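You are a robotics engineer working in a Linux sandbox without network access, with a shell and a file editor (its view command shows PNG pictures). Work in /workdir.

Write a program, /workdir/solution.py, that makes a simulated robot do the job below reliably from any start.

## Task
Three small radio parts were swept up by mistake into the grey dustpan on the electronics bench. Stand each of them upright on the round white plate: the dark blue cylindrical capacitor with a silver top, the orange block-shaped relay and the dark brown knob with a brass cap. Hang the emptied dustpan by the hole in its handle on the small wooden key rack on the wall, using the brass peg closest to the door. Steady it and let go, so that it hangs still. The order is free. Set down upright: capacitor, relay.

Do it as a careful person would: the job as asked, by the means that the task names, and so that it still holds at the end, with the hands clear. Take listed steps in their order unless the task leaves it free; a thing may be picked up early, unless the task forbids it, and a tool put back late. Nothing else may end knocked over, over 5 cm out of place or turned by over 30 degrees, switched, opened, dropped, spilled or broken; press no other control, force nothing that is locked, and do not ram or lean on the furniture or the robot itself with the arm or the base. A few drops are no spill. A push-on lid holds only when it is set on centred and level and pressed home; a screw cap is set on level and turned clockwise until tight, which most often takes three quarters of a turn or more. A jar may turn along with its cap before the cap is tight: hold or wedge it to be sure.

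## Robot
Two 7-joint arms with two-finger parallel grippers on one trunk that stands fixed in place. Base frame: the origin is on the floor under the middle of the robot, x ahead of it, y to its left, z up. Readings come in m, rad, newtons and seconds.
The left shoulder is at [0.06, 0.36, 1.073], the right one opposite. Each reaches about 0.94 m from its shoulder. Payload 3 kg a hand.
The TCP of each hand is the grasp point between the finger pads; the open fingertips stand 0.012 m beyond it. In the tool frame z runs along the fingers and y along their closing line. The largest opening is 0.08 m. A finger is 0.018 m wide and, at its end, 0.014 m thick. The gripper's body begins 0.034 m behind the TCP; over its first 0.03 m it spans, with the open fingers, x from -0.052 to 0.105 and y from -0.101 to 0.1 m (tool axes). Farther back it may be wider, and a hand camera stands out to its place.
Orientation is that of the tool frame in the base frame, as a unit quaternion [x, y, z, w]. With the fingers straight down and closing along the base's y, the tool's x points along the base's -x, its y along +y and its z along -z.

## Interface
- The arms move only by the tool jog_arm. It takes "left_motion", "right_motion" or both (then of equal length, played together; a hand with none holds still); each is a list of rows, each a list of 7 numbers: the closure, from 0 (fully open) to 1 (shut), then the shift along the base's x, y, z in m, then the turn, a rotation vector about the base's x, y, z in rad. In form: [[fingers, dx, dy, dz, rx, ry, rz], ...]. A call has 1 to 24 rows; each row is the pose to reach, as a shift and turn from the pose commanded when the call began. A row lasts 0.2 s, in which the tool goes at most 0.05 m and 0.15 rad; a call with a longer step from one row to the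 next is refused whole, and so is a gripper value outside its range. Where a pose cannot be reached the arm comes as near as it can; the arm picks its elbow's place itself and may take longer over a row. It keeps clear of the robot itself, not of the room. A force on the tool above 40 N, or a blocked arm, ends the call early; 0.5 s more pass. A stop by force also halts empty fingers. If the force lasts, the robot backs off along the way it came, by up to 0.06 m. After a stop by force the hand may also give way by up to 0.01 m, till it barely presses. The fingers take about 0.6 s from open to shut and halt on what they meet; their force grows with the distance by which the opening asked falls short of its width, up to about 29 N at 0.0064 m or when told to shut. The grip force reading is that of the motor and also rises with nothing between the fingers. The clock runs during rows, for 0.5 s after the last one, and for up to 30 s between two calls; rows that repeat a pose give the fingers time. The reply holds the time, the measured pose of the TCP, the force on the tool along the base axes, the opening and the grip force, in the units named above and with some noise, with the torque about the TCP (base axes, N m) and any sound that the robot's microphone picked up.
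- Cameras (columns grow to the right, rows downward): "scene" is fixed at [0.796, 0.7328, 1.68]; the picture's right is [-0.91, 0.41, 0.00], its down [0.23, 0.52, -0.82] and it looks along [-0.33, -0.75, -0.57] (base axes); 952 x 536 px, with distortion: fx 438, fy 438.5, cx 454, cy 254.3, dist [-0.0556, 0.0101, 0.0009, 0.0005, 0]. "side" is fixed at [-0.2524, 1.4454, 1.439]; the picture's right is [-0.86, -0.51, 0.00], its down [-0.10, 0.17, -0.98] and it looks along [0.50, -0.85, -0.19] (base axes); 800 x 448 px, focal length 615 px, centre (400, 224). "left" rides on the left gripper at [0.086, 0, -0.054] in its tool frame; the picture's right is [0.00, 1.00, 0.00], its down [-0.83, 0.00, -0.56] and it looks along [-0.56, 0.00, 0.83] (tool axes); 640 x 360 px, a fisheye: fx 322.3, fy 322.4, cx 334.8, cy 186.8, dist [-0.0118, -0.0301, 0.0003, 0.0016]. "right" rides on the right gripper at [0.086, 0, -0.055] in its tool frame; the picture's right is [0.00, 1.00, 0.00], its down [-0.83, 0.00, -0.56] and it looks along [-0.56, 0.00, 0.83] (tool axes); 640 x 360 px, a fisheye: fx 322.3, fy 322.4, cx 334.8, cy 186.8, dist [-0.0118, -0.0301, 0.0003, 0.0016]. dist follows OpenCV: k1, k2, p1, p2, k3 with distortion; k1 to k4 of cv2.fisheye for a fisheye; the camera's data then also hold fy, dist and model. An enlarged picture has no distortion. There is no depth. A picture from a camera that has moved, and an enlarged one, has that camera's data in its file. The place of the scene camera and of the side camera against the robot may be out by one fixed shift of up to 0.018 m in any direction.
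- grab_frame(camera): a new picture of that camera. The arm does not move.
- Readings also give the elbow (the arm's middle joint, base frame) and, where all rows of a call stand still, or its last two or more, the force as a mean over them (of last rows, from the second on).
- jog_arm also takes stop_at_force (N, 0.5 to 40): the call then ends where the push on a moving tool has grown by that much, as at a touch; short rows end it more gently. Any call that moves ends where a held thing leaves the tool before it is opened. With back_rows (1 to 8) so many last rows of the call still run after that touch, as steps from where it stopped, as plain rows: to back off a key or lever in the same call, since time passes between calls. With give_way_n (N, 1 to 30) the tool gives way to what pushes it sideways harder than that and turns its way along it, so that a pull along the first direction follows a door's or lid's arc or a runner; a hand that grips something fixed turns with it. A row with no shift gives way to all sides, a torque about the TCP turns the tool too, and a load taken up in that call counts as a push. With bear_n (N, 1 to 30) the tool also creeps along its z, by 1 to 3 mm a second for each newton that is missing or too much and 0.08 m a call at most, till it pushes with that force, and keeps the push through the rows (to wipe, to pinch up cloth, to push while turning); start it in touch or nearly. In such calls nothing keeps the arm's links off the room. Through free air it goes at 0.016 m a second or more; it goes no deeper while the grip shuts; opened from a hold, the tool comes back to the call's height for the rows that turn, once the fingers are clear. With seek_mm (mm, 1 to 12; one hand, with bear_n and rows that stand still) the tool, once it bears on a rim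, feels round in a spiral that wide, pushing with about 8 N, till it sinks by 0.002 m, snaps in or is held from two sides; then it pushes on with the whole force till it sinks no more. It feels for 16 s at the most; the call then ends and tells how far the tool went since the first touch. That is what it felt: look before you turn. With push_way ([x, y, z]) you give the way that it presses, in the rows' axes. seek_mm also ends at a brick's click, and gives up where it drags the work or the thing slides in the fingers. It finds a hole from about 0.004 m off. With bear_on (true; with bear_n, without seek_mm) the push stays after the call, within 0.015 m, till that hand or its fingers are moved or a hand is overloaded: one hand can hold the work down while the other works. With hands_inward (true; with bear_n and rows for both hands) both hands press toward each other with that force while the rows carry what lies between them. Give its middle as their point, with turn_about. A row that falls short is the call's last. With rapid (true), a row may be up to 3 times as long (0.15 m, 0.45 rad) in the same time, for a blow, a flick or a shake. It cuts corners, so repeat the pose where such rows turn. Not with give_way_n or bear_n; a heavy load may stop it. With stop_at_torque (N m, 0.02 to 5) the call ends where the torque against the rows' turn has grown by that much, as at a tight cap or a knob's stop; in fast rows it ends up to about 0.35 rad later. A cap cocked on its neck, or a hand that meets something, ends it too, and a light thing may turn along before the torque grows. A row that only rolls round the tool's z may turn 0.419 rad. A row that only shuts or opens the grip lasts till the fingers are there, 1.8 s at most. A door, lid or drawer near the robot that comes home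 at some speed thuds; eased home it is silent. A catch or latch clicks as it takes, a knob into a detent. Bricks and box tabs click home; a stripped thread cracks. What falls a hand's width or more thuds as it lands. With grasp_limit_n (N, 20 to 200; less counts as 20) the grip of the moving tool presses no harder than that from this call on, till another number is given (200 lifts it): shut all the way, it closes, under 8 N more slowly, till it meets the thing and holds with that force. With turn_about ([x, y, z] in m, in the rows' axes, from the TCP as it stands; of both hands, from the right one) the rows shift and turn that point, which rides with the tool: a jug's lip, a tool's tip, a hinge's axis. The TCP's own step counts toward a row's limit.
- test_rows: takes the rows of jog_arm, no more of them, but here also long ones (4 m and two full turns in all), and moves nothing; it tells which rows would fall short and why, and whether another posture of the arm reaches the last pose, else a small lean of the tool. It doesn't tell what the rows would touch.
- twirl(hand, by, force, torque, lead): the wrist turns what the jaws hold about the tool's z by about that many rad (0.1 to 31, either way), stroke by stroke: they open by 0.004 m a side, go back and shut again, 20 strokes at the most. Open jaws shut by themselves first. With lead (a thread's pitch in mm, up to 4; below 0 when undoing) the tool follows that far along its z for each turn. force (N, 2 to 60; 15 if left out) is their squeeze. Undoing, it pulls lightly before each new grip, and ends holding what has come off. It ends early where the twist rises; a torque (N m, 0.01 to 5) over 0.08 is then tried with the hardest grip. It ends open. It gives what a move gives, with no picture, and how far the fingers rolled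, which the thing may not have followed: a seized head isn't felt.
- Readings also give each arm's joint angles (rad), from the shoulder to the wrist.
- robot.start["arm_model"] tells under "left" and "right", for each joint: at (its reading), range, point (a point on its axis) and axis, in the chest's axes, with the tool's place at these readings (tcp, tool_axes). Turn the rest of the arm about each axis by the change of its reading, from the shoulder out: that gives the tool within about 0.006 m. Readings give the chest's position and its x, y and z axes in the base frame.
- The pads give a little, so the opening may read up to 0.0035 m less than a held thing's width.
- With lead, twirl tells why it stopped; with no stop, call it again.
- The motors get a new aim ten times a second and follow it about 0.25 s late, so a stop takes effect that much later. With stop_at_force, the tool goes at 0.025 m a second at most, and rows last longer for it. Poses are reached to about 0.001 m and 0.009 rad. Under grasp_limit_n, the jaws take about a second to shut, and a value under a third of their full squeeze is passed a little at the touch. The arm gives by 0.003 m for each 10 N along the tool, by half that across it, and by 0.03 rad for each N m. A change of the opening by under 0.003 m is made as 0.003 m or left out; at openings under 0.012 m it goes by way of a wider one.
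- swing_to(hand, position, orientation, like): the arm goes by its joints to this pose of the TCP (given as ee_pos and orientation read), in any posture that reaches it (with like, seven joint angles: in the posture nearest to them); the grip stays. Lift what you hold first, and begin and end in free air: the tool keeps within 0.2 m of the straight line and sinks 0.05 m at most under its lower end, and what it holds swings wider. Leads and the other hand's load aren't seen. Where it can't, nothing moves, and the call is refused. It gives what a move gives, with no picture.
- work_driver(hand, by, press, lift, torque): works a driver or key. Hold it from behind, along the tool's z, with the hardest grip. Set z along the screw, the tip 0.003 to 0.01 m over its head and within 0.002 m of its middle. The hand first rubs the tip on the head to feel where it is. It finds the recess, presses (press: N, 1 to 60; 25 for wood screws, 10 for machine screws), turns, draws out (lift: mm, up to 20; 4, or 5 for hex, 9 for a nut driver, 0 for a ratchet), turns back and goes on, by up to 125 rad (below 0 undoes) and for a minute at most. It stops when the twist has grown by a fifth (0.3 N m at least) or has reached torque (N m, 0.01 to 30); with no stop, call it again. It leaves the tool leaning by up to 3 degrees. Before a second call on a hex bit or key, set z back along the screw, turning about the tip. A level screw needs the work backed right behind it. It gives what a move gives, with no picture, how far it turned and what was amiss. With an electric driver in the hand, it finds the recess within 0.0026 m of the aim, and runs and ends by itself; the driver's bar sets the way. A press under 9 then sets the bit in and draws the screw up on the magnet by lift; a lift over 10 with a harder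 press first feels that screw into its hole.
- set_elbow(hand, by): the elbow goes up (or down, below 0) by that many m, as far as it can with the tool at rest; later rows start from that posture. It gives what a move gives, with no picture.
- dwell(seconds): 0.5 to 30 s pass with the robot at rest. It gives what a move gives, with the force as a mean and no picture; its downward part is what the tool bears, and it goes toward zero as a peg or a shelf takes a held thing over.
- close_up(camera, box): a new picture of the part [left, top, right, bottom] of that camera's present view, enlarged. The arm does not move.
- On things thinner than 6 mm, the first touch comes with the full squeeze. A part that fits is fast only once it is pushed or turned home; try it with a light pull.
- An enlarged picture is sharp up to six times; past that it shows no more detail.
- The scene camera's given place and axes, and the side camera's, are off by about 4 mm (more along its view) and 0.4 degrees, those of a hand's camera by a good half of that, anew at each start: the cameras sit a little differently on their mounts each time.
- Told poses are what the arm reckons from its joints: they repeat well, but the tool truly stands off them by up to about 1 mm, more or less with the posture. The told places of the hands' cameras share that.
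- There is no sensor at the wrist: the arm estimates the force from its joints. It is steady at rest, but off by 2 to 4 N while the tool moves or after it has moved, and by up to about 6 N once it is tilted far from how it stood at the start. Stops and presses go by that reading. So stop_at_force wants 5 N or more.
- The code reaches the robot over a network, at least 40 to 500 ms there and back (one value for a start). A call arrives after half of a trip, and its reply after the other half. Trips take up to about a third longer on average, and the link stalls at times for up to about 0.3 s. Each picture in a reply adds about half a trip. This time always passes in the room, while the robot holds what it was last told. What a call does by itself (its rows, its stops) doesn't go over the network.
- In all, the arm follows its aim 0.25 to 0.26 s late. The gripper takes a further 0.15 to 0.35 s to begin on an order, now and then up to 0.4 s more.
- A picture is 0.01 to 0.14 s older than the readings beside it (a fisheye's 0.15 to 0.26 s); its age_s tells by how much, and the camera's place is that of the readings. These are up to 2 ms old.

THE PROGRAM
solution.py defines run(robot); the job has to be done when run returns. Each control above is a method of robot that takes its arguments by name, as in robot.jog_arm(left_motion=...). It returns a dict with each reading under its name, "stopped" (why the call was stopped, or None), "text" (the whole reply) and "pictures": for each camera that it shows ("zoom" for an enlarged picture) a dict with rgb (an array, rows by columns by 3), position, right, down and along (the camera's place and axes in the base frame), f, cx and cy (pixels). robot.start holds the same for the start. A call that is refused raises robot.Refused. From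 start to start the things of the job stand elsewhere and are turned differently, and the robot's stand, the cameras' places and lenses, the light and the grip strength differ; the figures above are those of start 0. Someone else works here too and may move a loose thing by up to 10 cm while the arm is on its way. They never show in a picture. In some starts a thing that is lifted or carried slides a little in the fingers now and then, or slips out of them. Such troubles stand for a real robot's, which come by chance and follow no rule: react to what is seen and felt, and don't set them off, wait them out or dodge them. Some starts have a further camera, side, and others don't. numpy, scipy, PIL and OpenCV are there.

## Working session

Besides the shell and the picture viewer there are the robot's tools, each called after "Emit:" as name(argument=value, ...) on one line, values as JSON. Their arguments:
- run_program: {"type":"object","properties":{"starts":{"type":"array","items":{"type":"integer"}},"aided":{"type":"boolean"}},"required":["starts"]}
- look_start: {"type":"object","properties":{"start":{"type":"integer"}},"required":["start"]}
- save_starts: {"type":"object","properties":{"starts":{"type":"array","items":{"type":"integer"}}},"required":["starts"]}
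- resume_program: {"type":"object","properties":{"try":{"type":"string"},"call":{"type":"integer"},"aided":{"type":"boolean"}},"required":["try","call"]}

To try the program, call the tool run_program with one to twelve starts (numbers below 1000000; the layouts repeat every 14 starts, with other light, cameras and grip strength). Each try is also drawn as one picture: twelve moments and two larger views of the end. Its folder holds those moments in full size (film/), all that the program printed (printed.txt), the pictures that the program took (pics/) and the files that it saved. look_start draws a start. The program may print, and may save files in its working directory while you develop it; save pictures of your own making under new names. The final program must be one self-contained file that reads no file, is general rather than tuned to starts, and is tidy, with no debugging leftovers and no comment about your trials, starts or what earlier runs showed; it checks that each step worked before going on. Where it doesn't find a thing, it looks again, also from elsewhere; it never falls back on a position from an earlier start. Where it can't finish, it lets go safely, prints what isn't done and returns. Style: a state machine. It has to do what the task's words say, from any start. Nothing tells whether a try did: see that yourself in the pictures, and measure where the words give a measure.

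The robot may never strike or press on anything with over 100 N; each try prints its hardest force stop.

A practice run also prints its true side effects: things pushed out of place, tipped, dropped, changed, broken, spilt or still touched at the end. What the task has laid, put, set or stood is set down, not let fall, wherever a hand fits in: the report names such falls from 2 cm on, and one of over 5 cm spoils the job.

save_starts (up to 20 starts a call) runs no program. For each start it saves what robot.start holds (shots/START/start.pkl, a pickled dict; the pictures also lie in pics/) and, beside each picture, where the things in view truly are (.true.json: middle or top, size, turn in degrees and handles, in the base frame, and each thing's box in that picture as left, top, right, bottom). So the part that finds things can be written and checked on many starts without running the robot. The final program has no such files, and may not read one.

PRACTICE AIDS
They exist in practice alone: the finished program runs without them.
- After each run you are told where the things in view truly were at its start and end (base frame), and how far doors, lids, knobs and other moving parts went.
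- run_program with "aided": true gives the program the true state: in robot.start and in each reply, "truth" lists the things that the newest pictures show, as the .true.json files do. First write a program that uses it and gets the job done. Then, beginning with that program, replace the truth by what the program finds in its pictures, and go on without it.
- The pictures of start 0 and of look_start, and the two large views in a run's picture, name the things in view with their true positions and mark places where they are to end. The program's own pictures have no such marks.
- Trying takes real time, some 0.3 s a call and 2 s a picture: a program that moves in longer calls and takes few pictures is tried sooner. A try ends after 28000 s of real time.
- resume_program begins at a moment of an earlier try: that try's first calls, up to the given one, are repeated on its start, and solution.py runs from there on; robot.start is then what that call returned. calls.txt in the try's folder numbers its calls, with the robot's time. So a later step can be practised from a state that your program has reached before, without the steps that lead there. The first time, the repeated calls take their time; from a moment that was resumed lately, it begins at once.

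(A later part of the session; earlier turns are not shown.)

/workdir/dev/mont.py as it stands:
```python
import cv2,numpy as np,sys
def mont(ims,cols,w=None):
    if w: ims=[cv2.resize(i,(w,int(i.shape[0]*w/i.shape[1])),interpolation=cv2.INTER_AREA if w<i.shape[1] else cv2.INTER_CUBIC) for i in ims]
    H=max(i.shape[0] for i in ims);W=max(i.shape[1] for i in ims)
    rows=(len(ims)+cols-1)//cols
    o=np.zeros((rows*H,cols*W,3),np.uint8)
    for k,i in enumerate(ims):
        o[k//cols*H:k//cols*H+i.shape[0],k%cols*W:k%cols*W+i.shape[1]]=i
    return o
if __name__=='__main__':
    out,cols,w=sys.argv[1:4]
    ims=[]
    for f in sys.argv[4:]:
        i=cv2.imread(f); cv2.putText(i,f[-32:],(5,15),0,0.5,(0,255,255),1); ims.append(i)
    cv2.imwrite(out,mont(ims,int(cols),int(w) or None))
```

```bash
cd /workdir && sed -n 860,1280p src/main.py
```

```text
            self.offset, self.offset_support = offset, support

    def view(self, picture):
        view = View(picture, self.cast)
        view.eye = view.eye.shifted(self.pose.R @ self.offset)
        view.hide(placed(self.pose, finger_boxes(self.width)))
        keep(self, picture)  #DBG
        return view

    def look(self):
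        picture = self.rig.robot.grab_frame(camera=self.name)["pictures"][self.name]
        if self.offset_support < 0.75 and self.closure == 0:
            self.calibrate(picture)
        return self.view(picture)

    def zoom(self, point, radius):
        """An enlarged view of what lies within the radius (m) of the point."""
        point, size = self.pose.local(point), np.array(self.finder.light.shape[::-1])
        half = np.clip(self.finder.focal[0] * radius / np.linalg.norm(point - self.finder.eye.p), 40, size[1] / 2 - 1)
        middle = np.clip(self.finder.pixels(point), half, size - half)
        box = [int(edge) for edge in (*(middle - half), *(middle + half))]
        return self.view(self.rig.robot.close_up(camera=self.name, box=box)["pictures"]["zoom"])

    def aimed(self, point, distance, orientation):
        """The tool's pose from which the camera looks straight at the point."""
        return Pose(point - orientation @ self.finder.eye(distance * Z), orientation)

    def sees(self, point, pose, ignore):
        """Whether, with the tool at that pose, no obstacle stands between the camera and the point."""
        sight = np.linspace(point, pose(self.finder.eye.p), 50)[2:]
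        return ball_gap(np.c_[sight, np.full(len(sight), 0.004)], self.scene.boxes(ignore)) > 0

    def jog(self, steps, **options):
        rows = [[self.closure, *map(float, step)] for step in steps]
        self.rig.reading = self.rig.robot.jog_arm(**{self.name + "_motion": rows}, **options)
        if not self.holding:
            self.load = NO_BOXES
        return self.rig.reading["stopped"]

    def fingers(self, opening):
        closure = float(np.clip(1 - opening / self.OPENING, 0, 1))
        if closure != self.closure:
            self.closure = closure
            self.jog(np.zeros((5, 6)))

    def move(self, *goals, pace=1.0):
        """Go through the poses on straight lines, easing in and out."""
        path = [self.pose]
        for goal in goals:
            path += line(path[-1], goal, 0.0044 * pace, 0.013 * pace)
        for piece in np.array_split(np.arange(1, len(path)), (len(path) - 2) // 140 + 1):
            rows = int(np.ceil(len(piece) * np.pi / 20))
            eased = (1 - np.cos(np.arange(1, rows + 1) * np.pi / rows)) / 2
            start = piece[0] - 1
            steps = [path[start].step_to(path[start + round(part * len(piece))]) for part in eased]
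            stopped = self.jog(steps + steps[-1:])
            if stopped:
                raise Trouble(f"the {self.name} hand was stopped: {stopped}")
        miss = self.pose.step_to(goals[-1])
        if np.linalg.norm(miss[:3]) > 0.008 or np.linalg.norm(miss[3:]) > 0.08:
            raise Trouble(f"the {self.name} hand fell short of its goal")

    def creep(self, shift, row, force):
        """Go slowly along the shift until something pushes back. Returns why it stopped, or None."""
        rows = int(np.ceil(np.linalg.norm(shift) / row))
        for piece in np.array_split(np.arange(rows), (rows - 1) // 24 + 1):
            steps = np.outer(np.arange(1, len(piece) + 1) / rows, np.r_[shift, 0, 0, 0])
            stopped = self.jog(steps, stop_at_force=force)
            if stopped:
                return stopped
        return None

    def gap(self, pose, opening, ignore=None, load=NO_BOXES):
        """How far the hand at that pose stays from all obstacles but the one to ignore."""
        return box_gap(placed(pose, np.vstack([HAND_BOXES, finger_boxes(opening), load])), self.scene.boxes(ignore))

    def clearance(self, q, links_only=False):
        """How far the arm, with its hand and load, stays from the obstacles and the other arm."""
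        other = self.other
        boxes = np.vstack([self.scene.boxes(), placed(other.pose, HAND_BOXES)])
        mine, theirs = self.arm.balls(q), other.arm.balls(other.joints)
        apart = np.linalg.norm(mine[:, None, :3] - theirs[:, :3], axis=2) - mine[:, 3:] - theirs[:, 3]
        links = min(ball_gap(mine, boxes), apart.min() - 0.02)
        if links_only:
            return links
        hand = placed(self.arm.forward(q)[0], np.vstack([HAND_BOXES, finger_boxes(self.width), self.load]))
        return min(links, box_gap(hand, boxes), ball_gap(np.vstack([theirs, mine[:8]]), hand))

    def fits(self, pose, room=0.012):
        """Whether the arm has room at that pose, whatever the way there."""
        q = self.arm.solve(pose, self.joints, rounds=40)
        return q is not None and self.arm.slack(q) > 0 and self.clearance(q) >= room

    def trace(self, q, poses, room, links_only=False):
        """The posture after straight lines through the poses; None if they leave less room than that."""
        postures, here = [], self.arm.forward(q)[0]
        for goal in poses:
            if np.linalg.norm(here.step_to(goal)[3:]) > 3:  # half a turn might go either way round
                return None
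            for pose in line(here, goal, 0.025, 0.12):
                q = self.arm.solve(pose, q)
                if q is None:
                    return None
                postures.append(q)
            here = goal
        free = all(self.clearance(posture, links_only) >= room for posture in postures[::-1])
        return q if free and self.arm.slack(q) > 0.05 else None

    def detours(self, goal, count):
        """Poses that a way to the goal may go by: nearer the shoulder, out from the wall, then ever wilder ones."""
        start, random = self.pose, self.random
        middle = start.stepped(start.step_to(goal) / 2)
        for pull in (0.07, 0.14):
            yield middle.shifted(pull * unit((self.arm.shoulder - middle.p) * (1, 1, 0)))
        for end, pull in ((start, 0.07), (start, 0.14), (goal, 0.14)):
            yield end.shifted(pull * self.scene.bench.R[:, 1])
        for attempt in range(count):
            shift, turning = np.split(start.step_to(goal), 2)
            if attempt % 2 and abs(turning[2]) > max(1.6, 0.9 * np.linalg.norm(turning)):
                turning = (turning - 2 * np.pi * unit(turning)) / 2
            else:
                turning = turning * random.uniform(0, 1)
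            shift = shift * random.uniform(0.2, 0.9) + random.normal(0, 0.04 + 0.1 * attempt / count, 3)
            yield start.stepped(np.r_[shift, turning])

    def ways(self, goal, room, detours):
        """Paths to the goal that leave that much room, each with the posture at its end."""
        start = self.pose
        top, most = max(start.p[2], goal.p[2]), start.stepped(0.7 * start.step_to(goal))
        arches = [[start.at_height(top + rise), end.at_height(top + rise)]
                  for end, rise in ((most, 0), (goal, 0), (goal, 0.06))]
        for path in [[]] + arches:
            yield path + [goal], self.trace(self.joints, path + [goal], room)
        tree = [([start], self.joints)]
        for via in self.detours(goal, detours):
            nearest = sorted(tree[1:], key=lambda branch: np.linalg.norm(branch[0][-1].p - via.p))[:1]
            for path, q in tree[:1] + nearest:
                q = self.trace(q, [via], room)
                if q is not None:
                    tree.append((path + [via], q))
                    yield path[1:] + [via, goal], self.trace(q, [goal], room)
                    break

    def way_to(self, options, room=0.012, detours=4):
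        """Each option is a list of poses. Returns a way to the first pose of the first option that
        can be reached and followed to its end, or None."""
        room = min(room, self.clearance(self.joints) - 0.002)
        for index, (goal, *further) in enumerate(options):
            if self.gap(goal, self.width, load=self.load) < room:
                continue
            for path, q in self.ways(goal, room, detours):
                if q is not None and self.trace(q, further, 0.008, links_only=True) is not None:
                    log('   way', self.name, index, len(options), detours, len(path), round(room, 3), q)  #DBG
                    return Way(index, path, q)
        return None

    def any_way_to(self, options, room=0.012):
        """A plain way to one of the options or, failing that, a narrow and winding one."""
        return self.way_to(options, room) or self.way_to(options, room * 0.6, 400 // max(len(options), 2))

    def travel(self, options, room=0.012, pace=1.0):
        """Take a way to one of the options and return that option's index."""
        way = self.any_way_to(options, room)
        if not way:
            raise Trouble(f"the {self.name} hand has no free way")
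        self.move(*way.path, pace=pace)
        return way.option

    def untwist(self):
        """Swing the elbow back if the upper arm has crept round in the course of many moves."""
        tool, room = self.pose, min(0.02, self.clearance(self.joints) - 0.002)
        for q in takewhile(lambda q: self.clearance(q) > room, self.arm.untwisting(self.joints)):
            self.rig.reading = self.rig.robot.swing_to(hand=self.name, position=tool.p.tolist(), like=q.tolist(),
                                                       orientation=Rotation.from_matrix(tool.R).as_quat().tolist())
            log('   untwist', q, self.joints)  #DBG


class Rig:
    """The robot with its two hands and its newest reading."""

    def __init__(self, robot, scene):
        self.robot, self.reading = robot, robot.start
        self.left, self.right = Hand(self, scene, "left"), Hand(self, scene, "right")

    def wait(self, seconds):
        self.reading = self.robot.dwell(seconds=seconds)


# ---------------------------------------------------------------- planning

Grip = namedtuple("Grip", "pose path opening lean cost")
GRIP_HEIGHT, HOVER, LIFT = 0.0175, 0.04, 0.062


class PartPlanner:
    """Ways for a hand to take a part from where it rests and to set it down."""

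    # Leans of the hand, to take a part and to set it down, that turn it up; the widest swing first.
    SWINGS = [pair[::order] for pair in ((-30, 50), (-23, 50), (-30, 43), (-23, 43), (-30, 36), (-12, 50))
              for order in (1, -1)]

    def __init__(self, scene, hand, part):
        self.scene, self.hand, self.part, self.pose = scene, hand, part, scene.parts[part]

    def plans(self):
        """Pairs of a grip and the landings that go with it, the most useful first.

        An upright part goes to the plate. Any other is turned up by leaning the hand one way to take
        it and the other way to set it down; where there is no room for that, it is shifted first."""
        upright, plate, spare = tilt(self.pose.R[:, 2]) < 25, self.plate_spots(), self.spare_spots()
        for grip, lean in self.turning_grips(self.pose):
            yield grip, self.landings(grip, spare, lean)
        for leans, cramped in product(((0, 20, -20), (35, -35)), (False, True)):
            for grip in self.grips(self.pose, leans, cramped)[:40]:
                landings = self.landings(grip, plate if upright else spare, grip.lean)
                yield grip, landings if upright else self.turning_places(grip, landings)

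    def held(self, grip):
        """The part's pose in the tool's frame."""
        return grip.pose.inverse() * self.pose

    def grip_yaws(self, pose):
        """The yaws at which the fingers close squarely on the part, and the skews allowed from them."""
        up = pose.R[:, 2]
        if self.part is not RELAY and abs(up[2]) > 0.9:
            ground = self.scene.pan if self.scene.in_pan(pose.p) else self.scene.bench
            return heading(ground.R[:, 0]) + np.arange(0, 360, 22.5), [0]
        return heading(up if abs(up[2]) < 0.7 else pose.R[:, 0]) + np.arange(0, 360, 90), [0, 22, -22, 45]

    def grips(self, pose, leans, cramped=False):
        """Free grips on the part at that pose, the easiest first.

        A cramped grip takes the part askew, higher up or with the edge of the pads, coming from the side."""
        part, up = self.part, pose.R[:, 2]
        yaws, skews = self.grip_yaws(pose)
        point = pose.p + (GRIP_HEIGHT + part.points[:, 2].min()) * up
        point[2] = max(self.scene.floor(pose.p) + GRIP_HEIGHT, pose.p[2] + 0.004)
        high = np.clip(pose(part.points)[:, 2].max() + 0.005 - point[2], 0, 0.012)
        plain, *others = product(skews, (0, 0.005, -0.005, 0.009, -0.009), (0, high))
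        grips = []
        for yaw, lean, (skew, aside, rise) in product(yaws, leans, others if cramped else [plain]):
            outward = np.sign(aside) * turn(Z, yaw + skew)[:, 0]
            tool = Pose(point + abs(aside) * outward + rise * Z, fingers_down(yaw + skew, lean))
            tool = tool * Pose(tool.local(pose.p)[1] * Y)
            on_flanks = part.rolls(pose) and abs(tool.R[:, 1] @ up) < 0.8
            if (abs(aside) > 0.005 and aside * lean <= 0) or (rise and on_flanks):
                continue
            near = tool.shifted(0.018 * outward + 0.004 * Z)
            path = [near.at_height(tool.p[2] + LIFT), *([near] if aside else []), tool]
            twist = np.degrees(np.linalg.norm(rotvec(tool.R @ self.scene.down(-30).T)))
            cost = twist + 2 * abs(lean) + 5 * abs(skew) + 1e4 * np.hypot(aside, rise)
            grips += [Grip(tool, path, opening, lean, cost - 3e3 * opening - 2e4 * min(gap, 0.004))
                      for opening, gap in self.openings(pose, tool, near)]
        return sorted(grips, key=lambda grip: grip.cost)

    def openings(self, pose, tool, near):
        """Openings with which the fingers get round the part and nothing else, each with the gap left."""
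        hand, part, held = self.hand, self.part, tool.inverse() * pose
        width = np.ptp(held(part.points)[:, 1])
        if hand.gap(tool, width, part) > 0.001:
            for opening in (width + 0.016, width + 0.007):
                gap = hand.gap(tool, opening, part)
                for height in (0.01, 0.025) if gap > 0.001 else ():
                    gap = min(gap, hand.gap(near.shifted(height * Z), opening, part, placed(held, part.box)))
                if gap > 0.001:
                    yield opening, gap

    def landings(self, grip, spots, lean):
        """Free tool poses with that lean which set the part, taken by the grip, down on a spot."""
        held = self.held(grip)
        for yaws in ((0, -30, 30, -60), (60, -90, -120, 90, -150)):
            for spot, yaw in product(spots, yaws):
                R = self.scene.down(yaw, lean)
                lowest = (np.vstack([held(self.part.points), corners(finger_boxes(0)[0])]) @ R[2]).min()
                tool = Pose(spot - R @ held.p, R).at_height(self.scene.floor(spot) - lowest)
                if all(self.hand.gap(tool.shifted(rise * Z), grip.opening + 0.006, self.part) > 0.0015
                       for rise in (0.002, 0.03)):
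                    yield tool

    def in_reach(self, posture, landings):
        """The first few of the landings that the arm can get to from that posture."""
        reached = (tool for tool in landings
                   if self.hand.trace(posture, [tool.shifted(HOVER * Z), tool], 0.01, links_only=True) is not None)
        return list(islice(reached, 8))

    def other_parts(self):
        return [pose.p for part, pose in self.scene.parts.items() if part is not self.part]

    def roomy(self, spots, room):
        return [spot for spot in spots if all(level_distance(spot, other) > room for other in self.other_parts())]

    def plate_spots(self):
        """Places on the plate; first those that leave the most room, also for the parts still to come."""
        scene = self.scene
        spots = Pose(scene.plate.p, scene.bench.R @ turn(Z, 90))(np.vstack([circle(0.04), (0, 0, 0)]))
        easy = [spot for spot in spots
                if any(self.hand.fits(Pose(spot + HOVER * Z, scene.down(yaw))) for yaw in (0, -60))]
        taken = [place for place in self.other_parts() if scene.over_plate(place)]

        def room(spot):
            return max((pdist(np.array([spot, *taken, *later])[:, :2]).min()
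                        for later in combinations(easy, len(PARTS) - 1 - len(taken))), default=0)

        return sorted(self.roomy(spots, 0.034), key=lambda spot: -min(room(spot), 0.062))

    def spare_spots(self):
        """Level places besides the plate, in easy reach and with room round them."""
        scene = self.scene
        spots = [spot for spot in scene.bench(lattice((0.15, 0.25, 0.37, 0.43), (-0.19, -0.13), [BENCH_Z]))
                 if np.linalg.norm(spot - self.hand.arm.shoulder) < 0.76]
        if not scene.pan_hangs:
            spots = [*scene.pan([(0.137, y, 0) for y in (0, 0.03, -0.03, 0.06)]),
                     *(spot for spot in spots if ball_gap(np.array([[*spot, 0.03]]), scene.obstacles["pan"]) > 0)]
        return [spot for spot in self.roomy(spots, 0.045) if scene.from_plate(spot) > PLATE_RADIUS + 0.03]

    def turning_grips(self, pose):
        """Grips on a toppled part, each with another lean in which the hand holds it far more upright."""
        lying = tilt(pose.R[:, 2])
        for first, second in self.SWINGS if lying > 55 else ():
            for grip in self.grips(pose, [first]):
                if tilt(fingers_down(0, second) @ grip.pose.R.T @ pose.R[:, 2]) < lying - 55:
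                    yield grip, second

    def turning_places(self, grip, landings):
        """Those of the landings from which the part can be turned up next."""
        for tool in self.hand.random.permutation(list(landings)):
            next_grips = islice(self.turning_grips(tool * self.held(grip)), 2)
            if any(self.hand.way_to([next_grip.path], detours=0) for next_grip, _ in next_grips):
                yield tool

    def slides(self):
        """Free shifts along the ground after which the part can be gripped, the roomiest first."""
        part, pose = self.part, self.pose
        walls = np.array([box for box in self.scene.boxes(part) if corners(box)[:, 2].max() > pose.p[2]])
        ways = np.outer((1, -1), unit(pose.R[:, 2] * (1, 1, 0))) if part.rolls(pose) else circle(1)

        def room(shift):
            return box_gap(placed(pose.shifted(shift), part.box), walls)

        for far in (0.04, 0.025, 0.06):
            for shift in sorted(far * ways, key=room, reverse=True):
                free = min(map(room, np.linspace(0, shift, 8))) > min(0, room(0)) - 0.004
                if free and self.grips(pose.shifted(shift), [0]):
                    yield shift

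    def drags(self):
        """Paths on which the shut fingers come down on top of the part and slide it into the open."""
        ground = self.scene.bench if self.scene.pan_hangs else self.scene.pan
        points = self.pose(self.part.points)
        top = points[points[:, 2] > points[:, 2].max() - 0.001].mean(axis=0)
        offsets = sorted(lattice(np.linspace(-0.007, 0.007, 5), np.linspace(-0.01, 0.01, 5), [0]), key=np.linalg.norm)
        for lean, shift in product((0, 25, -25), islice(self.slides(), 4)):
            lowest = (-np.sign(lean) * FINGER_STEPS[0][0], 0, FINGER_TIP)
            for ahead, offset, yaw in product((0, 0.005, 0.009), offsets, (0, -90, -45, 45, 90, -135, 180)):
                aside = ahead * unit(shift) + ground.R @ fingers_down(yaw) @ offset
                if lean and np.linalg.norm(aside) > 0.006:
                    continue
                tool = Pose(top + aside, ground.R @ fingers_down(yaw, lean)) * Pose(lowest).inverse()
                if all(self.hand.gap(tool.shifted(step), 0, self.part) > 0.001 for step in (0, 0.02 * Z, shift)):
                    yield [tool.shifted(LIFT * Z), tool, tool.shifted(shift)]


def pan_lifts(pan):
    """Pairs of a grip on the handle and the pan's poses for taking it and tipping it up about its lip.

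    Tipped up, the pan's weight twists it less in the fingers."""
    lifts = []
    for lean, slope, draw in product((12, 0, -12), (30, 20, 10), (0.04, 0.08, 0.12)):
        poses = [pan * Pose((PAN_LENGTH - part * draw, 0, part * 0.004), turn(Y, part * slope)) * Pose(-PAN_LENGTH * X)
                 for part in np.linspace(0, 1, 4)]
        lifts.append((handle_grip(lean), [pan.shifted(0.07 * Z), *poses, poses[-1].shifted(0.04 * Z)]))
    return lifts


# ---------------------------------------------------------------- the job

class Job:
    """The state machine. Each state is a method that returns the next state, or None at the end.

    find_bench -> survey
    survey -> inspect -> pick -> carry -> set_down -> inspect       for each part; drag frees a cornered one
    survey -> find_peg -> pick_pan -> carry_pan -> aim -> thread -> let_go -> survey
    A state whose check fails leads to back_off and, if trouble persists, to put_back or give_up.
    """

    # Overviews of the bench: the point looked at (bench frame), distance, yaw and lean.
    OVERVIEWS = [((0.15, -0.27), 0.4, 0, 20), ((0.16, -0.26), 0.38, -80, -5), ((0.3, -0.17), 0.35, -50, 15),
                 ((0.12, -0.5), 0.3, -40, 0), ((0.1, -0.12), 0.35, -120, 0)]
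    # Looks at the wall: the place along it and the height (bench frame), and the distance.
    WALL_VIEWS = [(-0.12, 1.3, 0.3), (-0.15, 1.45, 0.4), (0.05, 1.45, 0.35), (-0.3, 1.25, 0.35)]

    def __init__(self, robot):
        self.scene = Scene()
        self.rig = Rig(robot, self.scene)
        self.hand = self.bench_hand = self.wall_hand = self.rig.left
        self.part = self.planner = self.grip = self.landings = self.landing = None
        self.pan_grip = self.pan_lift = None
        self.set_by_hand, self.stood = set(), set()
        self.tries, self.stuck = Counter(), Counter()

    def run(self):
        state = self.find_bench
        while state:
            log('STATE', state.__name__, self.part and self.part.name, self.rig.reading['time_s'], round(time.process_time()))  #DBG
            try:
                state = state()
            except (Trouble, self.rig.robot.Refused) as trouble:
                print(f"{state.__name__}: {trouble}")
                log('TROUBLE', trouble)  #DBG
                if state == self.give_up:
                    break
                state = self.back_off if self.may_try("recovery", 20) else self.give_up
        undone = [f"the {part.name} doesn't stand on the plate" for part in PARTS if part not in self.stood]
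        undone += [] if self.scene.pan_hangs else ["the dustpan doesn't hang on its peg"]
        print("Not done: " + "; ".join(undone) if undone else "Done.")

    # ---- helpers

    def may_try(self, what, times):
        self.tries[what] += 1
        return self.tries[what] <= times
```

```bash
cd /workdir && sed -n 1280,1700p src/main.py
```

```text
        return self.tries[what] <= times

    def use(self, hand):
        """Go on with this hand, open, and park the other out of its way."""
        places = [(0.3, -0.3), (0.22, -0.3), (0.25, -0.2)] if hand is self.rig.left else [(0.3, 0.5), (0.3, 0.3)]
        hand.other.travel([[Pose((*place, 1.42), fingers_down(0))] for place in places], room=0.025)
        hand.other.untwist()
        hand.fingers(Hand.OPENING)
        self.hand = hand

    def next_part(self):
        """Choose the next part to see to, if there is one. One that can't be got at waits for the others."""
        waiting = [part for part in PARTS if part in self.scene.parts and part not in self.stood
                   and self.tries[part] < 15 and self.stuck[part] < 2]
        self.part = min(waiting, key=lambda part: self.stuck[part], default=None)
        return self.part

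    def overviews(self):
        """Move on to one overview of the bench after another, and look."""
        hand, scene = self.hand, self.scene
        for point, distance, yaw, lean in self.OVERVIEWS:
            hand.untwist()
            point = scene.bench((*point, BENCH_Z))
            way = hand.way_to([[hand.aimed(point, distance - nearer, scene.down(yaw + swing, lean))]
                               for nearer, swing in product((0, 0.06), (0, 20, -20))], detours=10)
            if way:
                hand.move(*way.path)
                yield hand.look()

    def look_over_bench(self, parts):
        """Find the plate, the pan and the parts, from as many overviews as it takes."""
        scene = self.scene
        views, places, plate_support, pan_support = [], None, 0, float(scene.pan_hangs)
        for view in self.overviews():
            views.append(view)
            plate, support = find_plate(view, scene.bench)
            if support > max(plate_support, 0.55):
                if scene.plate is None:
                    self.hand.cast += plate_tint(view, plate)
                    views = [self.hand.look()]
                scene.plate, plate_support = plate, support
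                scene.obstacles["plate"] = placed(plate, PLATE_BOXES)
            pan, support = find_pan(views[-1], scene.bench)
            if support > max(pan_support, 0.5):
                scene.pan, pan_support = pan, support
                scene.obstacles["pan"] = placed(pan, PAN_BOXES)
            log('   plate, pan', round(plate_support, 2), round(support, 2))  #DBG
            if plate_support and pan_support and len(views) > 1:
                places = {part: scene.spot(part, views) for part in parts}
                if all(place is not None for place in places.values()):
                    break
        if places is None:
            raise Trouble("the plate or the dustpan isn't to be seen")
        for part, place in places.items():
            if place is None or part not in scene.parts or level_distance(place, scene.parts[part].p) > 0.012:
                self.stood.discard(part)
                scene.forget(part)
                if place is not None:
                    scene.note(part, Pose(place))
        check(scene)  #DBG

    def close_views(self, part):
        """Move on to one side of the part after another, as far apart as can be, and look closely."""
        hand, scene, taken = self.hand, self.scene, []
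        yaws = [-20, -50, 10, -80, 40, -110, 70] if scene.over_plate(scene.parts[part].p) else [-80, -110, -50]
        yaws += [-140, -170, 100, 70, 40, 10, -20]
        while len(taken) < 4:
            hand.untwist()
            place = scene.parts[part].p
            yaws.sort(key=lambda yaw: -min([90] + [abs((yaw - before + 180) % 360 - 180) for before in taken]))
            choices = [(yaw, hand.aimed(place, far, scene.down(yaw, lean)))
                       for yaw in yaws for far, lean in ((0.18, 0), (0.15, 0), (0.2, -20))]
            choices.sort(key=lambda choice: not hand.sees(place, choice[1], part))
            way = hand.any_way_to([[tool] for _, tool in choices])
            if not way:
                return
            hand.move(*way.path)
            taken.append(choices[way.option][0])
            yield hand.zoom(place, 0.055)

    def at_peg(self, offset):
        """The tool's pose that holds the pan as it will hang, its hole that far from the peg's tip."""
        return self.scene.peg * Pose(offset, turn(Z, -90)) * Pose(-HOLE) * self.pan_grip

    def measure_pan(self):
        """See how the pan sits in the fingers."""
        hand = self.hand
        pan, support = refit_held_pan(hand.look(), hand.pose, hand.pose * self.pan_grip.inverse())
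        log('   held', np.degrees(rotvec(self.pan_grip.R @ hand.pose.R.T @ pan.R)), pan.local(hand.pose.p) * 1e3, round(support, 2))  #DBG
        if not hand.holding or support < 0.45:
            raise Trouble("the dustpan isn't to be seen in the fingers")
        self.pan_grip = pan.inverse() * hand.pose
        hand.load = placed(self.pan_grip.inverse(), PAN_BOXES)

    # ---- states: looking

    def find_bench(self):
        """Find the bench, and choose the nearer hand for the work on it and for that at the wall."""
        hands = (self.rig.left, self.rig.right)
        bench, support = find_bench([hand.view(self.rig.robot.start["pictures"][hand.name]) for hand in hands])
        for yaw in (25, -50, 25):
            if support > 0.7:
                break
            for hand in hands:
                hand.move(Pose(hand.pose.p + 0.015 * Z, turn(Z, yaw) @ hand.pose.R @ turn(Y, 6)), pace=0.5)
            bench, support = find_bench([hand.look() for hand in hands])
        log('   bench', round(support, 2))  #DBG
        if support <= 0.7:
            return None
        self.scene.bench = bench
        self.scene.obstacles["furniture"] = placed(bench, FURNITURE)
        self.bench_hand, self.wall_hand = (min(hands, key=lambda hand: np.linalg.norm(hand.arm.shoulder - place))
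                                           for place in bench([(0.15, -0.3, BENCH_Z), (0, WALL_Y, BENCH_Z)]))
        return self.survey

    def survey(self):
        """Look over the bench and choose what to do next."""
        scene = self.scene
        self.use(self.bench_hand)
        self.look_over_bench(PARTS)
        self.hand.untwist()
        if self.next_part():
            return self.inspect
        if len(scene.parts) < len(PARTS) and self.may_try("search", 2):
            scene.decoys.clear()
            return self.survey
        if scene.pan_hangs or any(scene.in_pan(pose.p) for pose in scene.parts.values()):
            return None
        return self.pick_pan if scene.peg else self.find_peg

    def inspect(self):
        """Look closely at the part until it's clear how it rests, and whether it is done."""
        scene, part = self.scene, self.part
        views, readings, expected = [], [], scene.parts[part].p
        for view in self.close_views(part):
            views.append(view)
            spot = scene.spot(part, views, near=scene.parts[part].p)
            if spot is None:
                break
            pose, support, lead = read_part(part, views, spot, scene.floor(spot))
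            log('   read', part.name, [len(views)], pose.p, round(tilt(pose.R[:, 2])), round(support, 2), round(lead, 2))  #DBG
            clear = support > 0.55 and lead > 0.2
            readings.append((support + 0.04 * len(views) + clear, pose))
            scene.note(part, pose)
            if clear:
                break
        if not views:
            raise Trouble(f"there is no way to look at the {part.name}")
        trust, pose = max(readings, key=lambda reading: reading[0], default=(0, None))
        if trust < 0.68:
            scene.decoys[part].append(expected)
            scene.forget(part)
            raise Trouble(f"the {part.name} isn't where it seemed to be")
        scene.note(part, pose)
        check(scene)  #DBG
        scene.decoys[part] = [decoy for decoy in scene.decoys[part] if level_distance(decoy, pose.p) > 0.035]
        if tilt(pose.R[:, 2]) < 15 and scene.from_plate(pose.p) < WELL_RADIUS - 0.012 and part in self.set_by_hand:
            self.stood.add(part)
            return self.inspect if self.next_part() else self.survey
        return self.pick

    # ---- states: the parts

    def pick(self):
        """Go over the part, see that it is still there, grip it and lift it."""
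        hand, part = self.hand, self.part
        self.tries[part] += 1
        self.planner = PartPlanner(self.scene, hand, part)
        hand.untwist()
        for grip, landings in self.planner.plans():
            way = hand.way_to([grip.path])
            self.landings = way and self.planner.in_reach(way.posture, landings)
            if self.landings:
                break
        else:
            return self.drag
        log('   grip', round(heading(self.scene.bench.R.T @ grip.pose.R[:, 1]) - 90), grip[2:], len(grip.path), len(self.landings))  #DBG
        hand.move(*way.path)
        hand.fingers(grip.opening)
        support, _ = judge_part(part, [hand.zoom(self.planner.pose.p, 0.045)], self.planner.pose)
        log('   still there', round(support, 2))  #DBG
        if support < 0.4:
            self.scene.forget(part)
            return self.survey
        if any(hand.creep(tool.p - hand.pose.p, 0.005, 9) for tool in grip.path[1:]):
            raise Trouble(f"the fingers met something beside the {part.name}")
        hand.fingers(0)
        log('   width', hand.width)  #DBG
        if not 0.011 < hand.width < 0.036:
            hand.fingers(grip.opening)
            raise Trouble(f"the fingers missed the {part.name}")
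        self.grip, self.tries["grip"] = grip, 0
        self.scene.forget(part)
        self.set_by_hand.discard(part)
        hand.load = placed(self.planner.held(grip), part.box)
        hand.move(*grip.path[-2::-1], pace=0.4)
        return self.carry

    def drag(self):
        """Slide a part that can't be gripped where it is, under a light press of the fingertips."""
        hand, part = self.hand, self.part
        paths = list(islice(self.planner.drags(), 20))
        way = hand.way_to(paths)
        if not way:
            self.stuck[part] += 1
            raise Trouble(f"there is no way to get at the {part.name}")
        above, start, end = paths[way.option]
        hand.move(*way.path)
        hand.fingers(0)
        if hand.creep(start.p - above.p + 0.006 * Z, 0.005, 9) or not hand.creep(-0.012 * Z, 0.001, 5):
            raise Trouble(f"the fingertips missed the {part.name}")
        hand.creep(-0.0018 * Z, 0.0006, 12)
        hand.creep(0.024 * unit(end.p - start.p), 0.002, 12)
        log('   dragged', (hand.pose.p - end.p) * 1e3, hand.reading('wrist_force'))  #DBG
        hand.move(hand.pose.shifted(LIFT * Z), pace=0.3)
        return self.survey

    def carry(self):
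        """Bring the part over its landing, wide of the pan's back corner, and see that the plate is still there."""
        hand, scene, first = self.hand, self.scene, self.landings[0]
        if scene.in_pan(hand.pose.p) and scene.over_plate(first.p):
            side = np.clip(scene.pan.local(scene.plate.p)[1], -0.075, 0.075)
            way = hand.way_to([[Pose(scene.pan((x, side, 0)), R).at_height(hand.pose.p[2])]
                               for x in (0.095, 0.08) for R in (first.R, hand.pose.R)], room=0.008, detours=0)
            if way:
                hand.move(*way.path, pace=0.6)
        descents = [[tool.shifted(HOVER * Z), tool] for tool in self.landings]
        self.landing = self.landings[hand.travel(descents, room=0.008, pace=0.7)]
        if scene.over_plate(self.landing.p):
            plate, support = find_plate(hand.look(), scene.bench)
            log('   plate again', (plate.p - scene.plate.p) * 1e3, round(support, 2))  #DBG
            if (support < 0.3 or scene.from_plate(plate.p) > 0.008) and self.may_try("grip", 2):
                self.look_over_bench([part for part in PARTS if part is not self.part])
                landings = self.planner.landings(self.grip, self.planner.plate_spots(), self.grip.lean)
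                self.landings = list(islice(landings, 40))
                return self.carry if self.landings else self.put_back
        return self.set_down

    def set_down(self):
        """Lower the part until it is felt to touch, and only then let go."""
        hand, part, landing = self.hand, self.part, self.landing
        if not hand.holding:
            raise Trouble(f"the {part.name} slipped out")
        hand.move(landing.shifted(0.022 * Z), pace=0.5)
        touched = hand.creep(-0.016 * Z, 0.003, 6) or hand.creep(-0.02 * Z, 0.001, 5)
        if touched and hand.pose.p[2] > landing.p[2] + 0.003:
            touched = hand.creep((landing.p[2] - 0.012 - hand.pose.p[2]) * Z, 0.001, 5)
        log('   touch', (hand.pose.p - landing.p) * 1e3, hand.reading('wrist_force'), touched)  #DBG
        if not (touched and hand.holding):
            raise Trouble(f"the {part.name} didn't come to the ground in the fingers")
        self.scene.note(part, landing * self.planner.held(self.grip))
        self.set_by_hand.add(part)
        hand.fingers(self.grip.opening)
        hand.move(landing.shifted(HOVER * Z), pace=0.5)
        hand.fingers(Hand.OPENING)
        return self.inspect

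    # ---- states: the pan

    def find_peg(self):
        """Find the rack on the wall, then the tip of its peg by the door from two sides."""
        self.use(self.wall_hand)
        hand, scene = self.hand, self.scene
        facings = [scene.down(90 + swing, lean) for swing, lean in product((0, 25, -25), (90, 70))]
        for x, height, distance in self.WALL_VIEWS:
            point = scene.bench((x, WALL_Y, height))
            way = hand.way_to([[hand.aimed(point, distance, facing)] for facing in facings], 0.025, 40)
            if way:
                hand.move(*way.path)
                view = hand.look()
                rack, support = find_rack(view, scene.bench)
                log('   rack', scene.bench.local(rack.p), round(support, 2))  #DBG
                if support > 0.6:
                    break
        else:
            raise Trouble("the key rack isn't to be seen")
        scene.obstacles["rack"] = placed(rack, RACK_WITH_PEGS)
        peg, views = peg_by_door(view, rack), []
        for offset in ((0, 0.06, 0.12), (0, 0, 0.105)):
            hand.travel([[Pose(peg(offset) - facing @ hand.finder.eye.p, facing)] for facing in facings])
            views.append(hand.zoom(peg.p, 0.025))
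        peg, support = refit_peg(views, peg, 0.009)
        log('   peg', peg_error(peg), round(support, 2))  #DBG
        if support < 0.65:
            raise Trouble("the peg isn't to be seen")
        scene.peg = peg
        return self.pick_pan

    def pick_pan(self):
        """Go over the handle, see where it lies, grip it and lift the pan."""
        self.use(self.wall_hand)
        hand, scene = self.hand, self.scene
        hand.travel([[scene.pan.shifted(0.07 * Z) * handle_grip(lean)] for lean in (0, -12)], room=0.02)
        lift = hand.travel([[pan * grip for pan in poses] for grip, poses in pan_lifts(scene.pan)])
        pan, support = fit([hand.look()], tone, pan_from_behind, scene.pan, SLIDE_AND_TURN,
                           (0.01, 0.006, 0.004, 0.003), 0.25)
        log('   lift', lift, 'pan again', pan.step_to(scene.pan) * 1e3, round(support, 2))  #DBG
        if support < 0.5:
            raise Trouble("the dustpan isn't where it was")
        self.pan_grip, self.pan_lift = pan_lifts(pan)[lift]
        _, on_handle, *lifted = (pan * self.pan_grip for pan in self.pan_lift)
        hand.fingers(0.055)
        if hand.creep(on_handle.p - hand.pose.p, 0.005, 9):
            raise Trouble("the fingers met something beside the handle")
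        hand.move(on_handle)
        hand.fingers(0)
        log('   width', hand.width, hand.reading('grasp_force'))  #DBG
        if not 0.017 < hand.width < 0.028:
            hand.fingers(0.055)
            raise Trouble("the fingers missed the handle")
        self.tries["grip"] = 0
        del scene.obstacles["pan"]
        hand.load = placed(self.pan_grip.inverse(), PAN_BOXES)
        hand.move(*lifted, pace=0.4)
        return self.carry_pan

    def carry_pan(self):
        """Turn the pan to face the wall, well out from it, then bring it up before the peg."""
        self.measure_pan()
        near, *far = (self.at_peg(0.025 * Z).shifted(out * self.scene.bench.R[:, 1]) for out in (0.075, 0.3, 0.22))
        self.hand.travel([[pose, near] for pose in far], room=0.015, pace=0.6)
        self.hand.travel([[near]], pace=0.6)
        return self.aim

    def aim(self):
        """Find the peg's tip again, through the hole."""
        hand, scene = self.hand, self.scene
        self.measure_pan()
        eye = scene.peg.local(self.at_peg((0, 0, 0))(hand.finder.eye.p))
        hand.move(self.at_peg(0.022 * eye / eye[2]), pace=0.3)
        peg, support = refit_peg([hand.zoom(scene.peg.p, 0.012)], scene.peg, 0.003)
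        log('   peg', peg_error(peg), round(support, 2))  #DBG
        if support > 0.7:
            scene.peg = peg
        return self.thread

    def thread(self):
        """Push the hole over the peg, and see and feel that it is on."""
        hand = self.hand
        self.measure_pan()
        hand.move(self.at_peg(0.018 * Z), pace=0.2)
        hand.creep(self.at_peg(PEG_MIDDLE).p - hand.pose.p, 0.002, 6)
        self.measure_pan()
        hole = self.scene.peg.local((hand.pose * self.pan_grip.inverse())(HOLE))
        log('   hole', hole * 1e3, hand.reading('wrist_force'))  #DBG
        if hole[2] > -0.015 or np.linalg.norm(hole[:2]) > HOLE_RADIUS:
            raise Trouble("the hole missed the peg")
        if not hand.creep(-0.01 * Z, 0.0005, 5):
            raise Trouble("the peg doesn't bear the dustpan")
        return self.let_go

    def let_go(self):
        """Open the fingers with the pan at rest, draw back and watch until it hangs still."""
        hand, scene = self.hand, self.scene
        self.rig.wait(0.5)
        hand.fingers(0.03)
        self.rig.wait(1)
        hand.fingers(Hand.OPENING)
        hand.move(hand.pose.shifted(0.11 * scene.peg.R[:, 2]), pace=0.3)
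        pan = self.at_peg(PEG_MIDDLE) * self.pan_grip.inverse()
        for look in range(12):
            before = pan
            pan, support = fit([hand.look()], tone, pan_from_behind, pan, np.eye(6), (0.01, 0.006, 0.004, 0.003), 0.2)
            log('   hung', scene.peg.local(pan(HOLE)) * 1e3, before.step_to(pan) * 1e3, round(support, 2))  #DBG
            if support < 0.4:
                raise Trouble("the dustpan doesn't hang on the peg")
            if look and np.linalg.norm(pan.p - before.p) < 0.0015:
                break
            self.rig.wait(0.5)
        scene.pan_hangs = True
        scene.obstacles["pan"] = placed(pan, PAN_BOXES)
        self.stuck.clear()
        return self.survey

    # ---- states: trouble

    def back_off(self):
        """Get clear of whatever is near, and go on according to what the hand holds."""
        hand, peg = self.hand, self.scene.peg
        self.rig.wait(1)
        at_wall = self.pan_grip and np.linalg.norm(hand.pose.p - peg.p) < 0.1
        if at_wall:
            if not hand.holding:
                return self.let_go
            hand.creep(0.07 * peg.R[:, 2], 0.004, 12)
        if hand.pose.p[2] < BENCH_Z + 0.085:
            hand.move(hand.pose.at_height(BENCH_Z + 0.09), pace=0.5)
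        if not hand.holding:
            return self.survey
        if not self.may_try("grip", 3):
            return self.put_back
        if self.part:
            return self.carry
        return self.aim if at_wall else self.carry_pan

    def put_back(self):
        """Set what the hand holds down where it was taken, and let go."""
        hand = self.hand
        if hand.holding:
            above, *path, down = self.grip.path if self.part else [pan * self.pan_grip for pan in self.pan_lift[:0:-1]]
            hand.travel([[above]], pace=0.5)
            hand.move(*path, down.shifted(0.006 * Z), pace=0.3)
            hand.creep(-0.014 * Z, 0.001, 5)
            hand.fingers(hand.width + 0.01)
            hand.move(hand.pose.shifted(LIFT * Z), pace=0.5)
        return self.survey

    def give_up(self):
        self.back_off()
        self.put_back()


def run(robot):
    Job(robot).run()
```

```bash
cd /workdir && cat dev/data.py | head -120; cat dev/wrap.py; ls runs | tail -40; ls runs/024_start48 runs/024_start48/pics | head -40
```

```text
import pickle,glob,json,sys,time,os
sys.path.insert(0,'/workdir/dev')
from mont import mont
HANDS=("left","right")
log=keep=check=peg_error=lambda *a:None
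for f in sorted(glob.glob('/workdir/src/*.py')): exec(compile(open(f).read(),f,'exec'))
np.set_printoptions(precision=3,suppress=True,linewidth=200)
def true_bench(T):
    yaw=T['right key peg']['yaw']+180; B=turn(Z,round(yaw/45)*45)
    return Pose(np.array(T['right key peg']['top'])*[1,1,0]+B@[0.11,0.674,0],B)
def true_pan(T):
    B=turn(Z,T['dustpan']['yaw']); return Pose(np.array(T['dustpan']['centre']),B).shifted(-0.043*B[:,0]).at_height(BENCH_Z)
def shot(s):
    d=pickle.load(open(f'/workdir/shots/{s}/start.pkl','rb')); th={}
    for f in glob.glob(f'/workdir/shots/{s}/pics/*.true.json'):
        for t in json.load(open(f))['things']: th[t['name']]=t
    return d,th
def run_data(r): return pickle.load(open(f'/workdir/runs/{r}/out.pkl','rb'))
def err(a,b): 
    e=b.inverse()*a; return np.round([e.p[0]*1e3,e.p[1]*1e3,heading(e.R[:,0])],1)
def bgr(p): return np.ascontiguousarray(p['rgb'][...,::-1])
def dots(im,v,P,col=(0,255,0),r=1):
    for q in v.pixels(P): cv2.circle(im,(int(q[0]*8),int(q[1]*8)),int(r*8),col,-1,cv2.LINE_AA,3)
def draw(im,v,outline,pose,col=(0,255,0),r=1): dots(im,v,pose(outline(pose.local(v.eye.p))[0]),col,r)
def label(im,t): cv2.putText(im,t,(5,22),0,0.7,(0,255,255),2); return im
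def show(ims,cols,w=None): cv2.imwrite('/workdir/view/a.png',mont(ims,cols,w))
R6=['005_start0']+[f'006_start{s}' for s in (1,2,3,4,5,6,7,8,9,10,12,13)]
R9=[f'009_start{s}' for s in (1,2,11,12,15,19)]
def tool_of(d,h): return Pose(d[h+'_ee_pos'],Rotation.from_quat(d[h+'_orientation']).as_matrix())
_c=pickle.load(open('/tmp/calib.pkl','rb')) if os.path.exists('/tmp/calib.pkl') else {}
def calib(s,h):
    if (s,h) not in _c:
        d,T=shot(s); p=d['pictures'][h]; _c[s,h]=(colour_cast(p),mount_offset(View(p),tool_of(d,h))[0]); pickle.dump(_c,open('/tmp/calib.pkl','wb'))
    return _c[s,h]
def cview(r,p,h=None):
    s=int(r.split('start')[1]); h=h or ('right' if s%14==4 else 'left'); w,e=calib(s,h)
    v=View(p,w); v.eye.p+=p['tool'][1]@e; return v
def pics(r): return pickle.load(open('/workdir/runs/'+r.replace('_','_start')+'/out.pkl','rb'))
def pview(p):
    v=View(p,p['cast']); t=Pose(*p['tool']); v.eye=v.eye.shifted(t.R@p['offset']); v.hide(placed(t,finger_boxes(p['width']))); return v
class Mock:
    """kinematic stand-in for planning tests"""
    class Refused(Exception): pass
    def __init__(s,d): s.start=d; s.r=dict(d); s.arms={h:Arm(d['arm_model'][h],Pose(d['chest position'],np.array(d['chest axes']).T)) for h in HANDS}; s.n=0
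    def put(s,h,q):
        t=s.arms[h].forward(q)[0]; s.r.update({h+'_joint angles':q,h+'_ee_pos':t.p,h+'_orientation':Rotation.from_matrix(t.R).as_quat()})
    def jog_arm(s,**k):
        s.n+=1
        for h in HANDS:
            if h+'_motion' in k:
                q=np.array(s.r[h+'_joint angles']); t0=s.arms[h].forward(q)[0]
                for row in k[h+'_motion']:
                    q2=s.arms[h].solve(t0.stepped(np.array(row[1:])),q); q=q if q2 is None else q2
                s.put(h,q); s.r[h+'_gripper_width']=0.08*(1-row[0]); s.r['time_s']+=0.2*len(k[h+'_motion'])+0.5
        s.r['stopped']=None; return dict(s.r)
    def swing_to(s,hand,position,orientation,like): s.put(hand,np.array(like)); return dict(s.r)
def mock_job(s):
    d,T=shot(s); Hand.calibrate=lambda *a:None; m=Mock(d); j=Job(m); j.find_bench(); c=j.scene
    c.pan=true_pan(T); c.plate=Pose(T['side plate']['centre']).at_height(PLATE_RIM_Z)
    c.obstacles.update(pan=placed(c.pan,PAN_BOXES),plate=placed(c.plate,PLATE_BOXES))
    for n,k in (('relay',RELAY),('spare knob',KNOB),('capacitor',CAPACITOR)): c.note(k,Pose(T[n]['centre'],turn(Z,T[n]['yaw'])))
    return j,T

import time, pickle, traceback
np.set_printoptions(precision=3,suppress=True,linewidth=200)
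_log=open('log.txt','w',buffering=1); _T={}; _out=[]; _state=['',0]
def log(*a):
    if a[0]=='STATE': _state[0]=' '.join(map(str,a[1:3])); a+=('call',_state[1])
    print(*a,file=_log)
_N={'capacitor':'capacitor','relay':'relay','knob':'spare knob'}
def keep(hand,p):
    p=dict(p); p.update(truth=dict(_T),tool=(hand.pose.p,hand.pose.R),hand=hand.name,cast=hand.cast,offset=hand.offset,width=hand.width,state=_state[0],joints=hand.joints); _out.append(p); log('   pic',len(_out)-1)
def check(job):
    o=[]
    for part,pose in job.parts.items():
        t=_T.get(_N[part.name])
        if t: o+=[part.name,np.round((pose.p-t['centre'])*1e3),t['tilt']]
    if o: log('   check',*o)
def peg_error(peg):
    t=_T.get('right key peg')
    if not t: return peg.p
    B=turn(Z,round((t['yaw']+180)/45)*45); return np.round(B.T@(peg.p-t['top']-B@[0,0.0245,0.001])*1e3,1)
class _Spy:
    def __init__(s,r): s.r=r; s.start=r.start; s.Refused=r.Refused; s.see(r.start); s.n=0
    def see(s,r):
        for t in r.get('truth',[]):
            if t['name'] not in ('capacitor','relay','spare knob','side plate','dustpan','right key peg'): continue
            o=_T.get(t['name'])
            if o and 'centre' in t and (np.linalg.norm(np.subtract(o['centre'],t['centre']))>0.0025): log('      moved',t['name'],t['centre'],t['yaw'],t['tilt'])
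            _T[t['name']]=t
    def __getattr__(s,n):
        def f(**k):
            r=getattr(s.r,n)(**k); s.n+=1; _state[1]=s.n; s.see(r)
            if r.get('stopped'): log('   STOP call',s.n,r['stopped'][:70])
            for l in r['text'].split('\n'):
                if 'sound' in l or 'thud' in l: log('   SOUND',l)
            return r
        return f
_run=run
def run(robot):
    try: _run(_Spy(robot))
    except Exception: log(traceback.format_exc()); print(traceback.format_exc()[-600:])
    finally: pickle.dump(_out,open('out.pkl','wb'))
017_start46
017_start60
018_start0
018_start13
018_start4
019_start18
019_start24
019_start26
019_start27
019_start3
019_start8
020_start42
020_start43
020_start44
020_start45
020_start47
020_start74
022_start12
022_start18
022_start24
022_start3
022_start45
022_start5
023_start1
023_start12
023_start7
024_start48
024_start49
024_start50
024_start51
024_start52
024_start53
024_start54
024_start55
024_start56
024_start57
024_start58
024_start88
025_start48
025_start57
runs/024_start48:
calls.txt
film
film.png
pics
printed.txt
solution.py

runs/024_start48/pics:
000_left.json
000_left.png
000_right.json
000_right.png
000_scene.json
000_scene.png
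000_side.json
000_side.png
004_left.json
004_left.png
005_left.json
005_left.png
008_left.json
008_left.png
010_zoom.json
010_zoom.png
014_zoom.json
014_zoom.png
022_left.json
022_left.png
033_zoom.json
033_zoom.png
035_zoom.json
035_zoom.png
039_zoom.json
039_zoom.png
047_left.json
047_left.png
057_zoom.json
057_zoom.png
060_zoom.json
```

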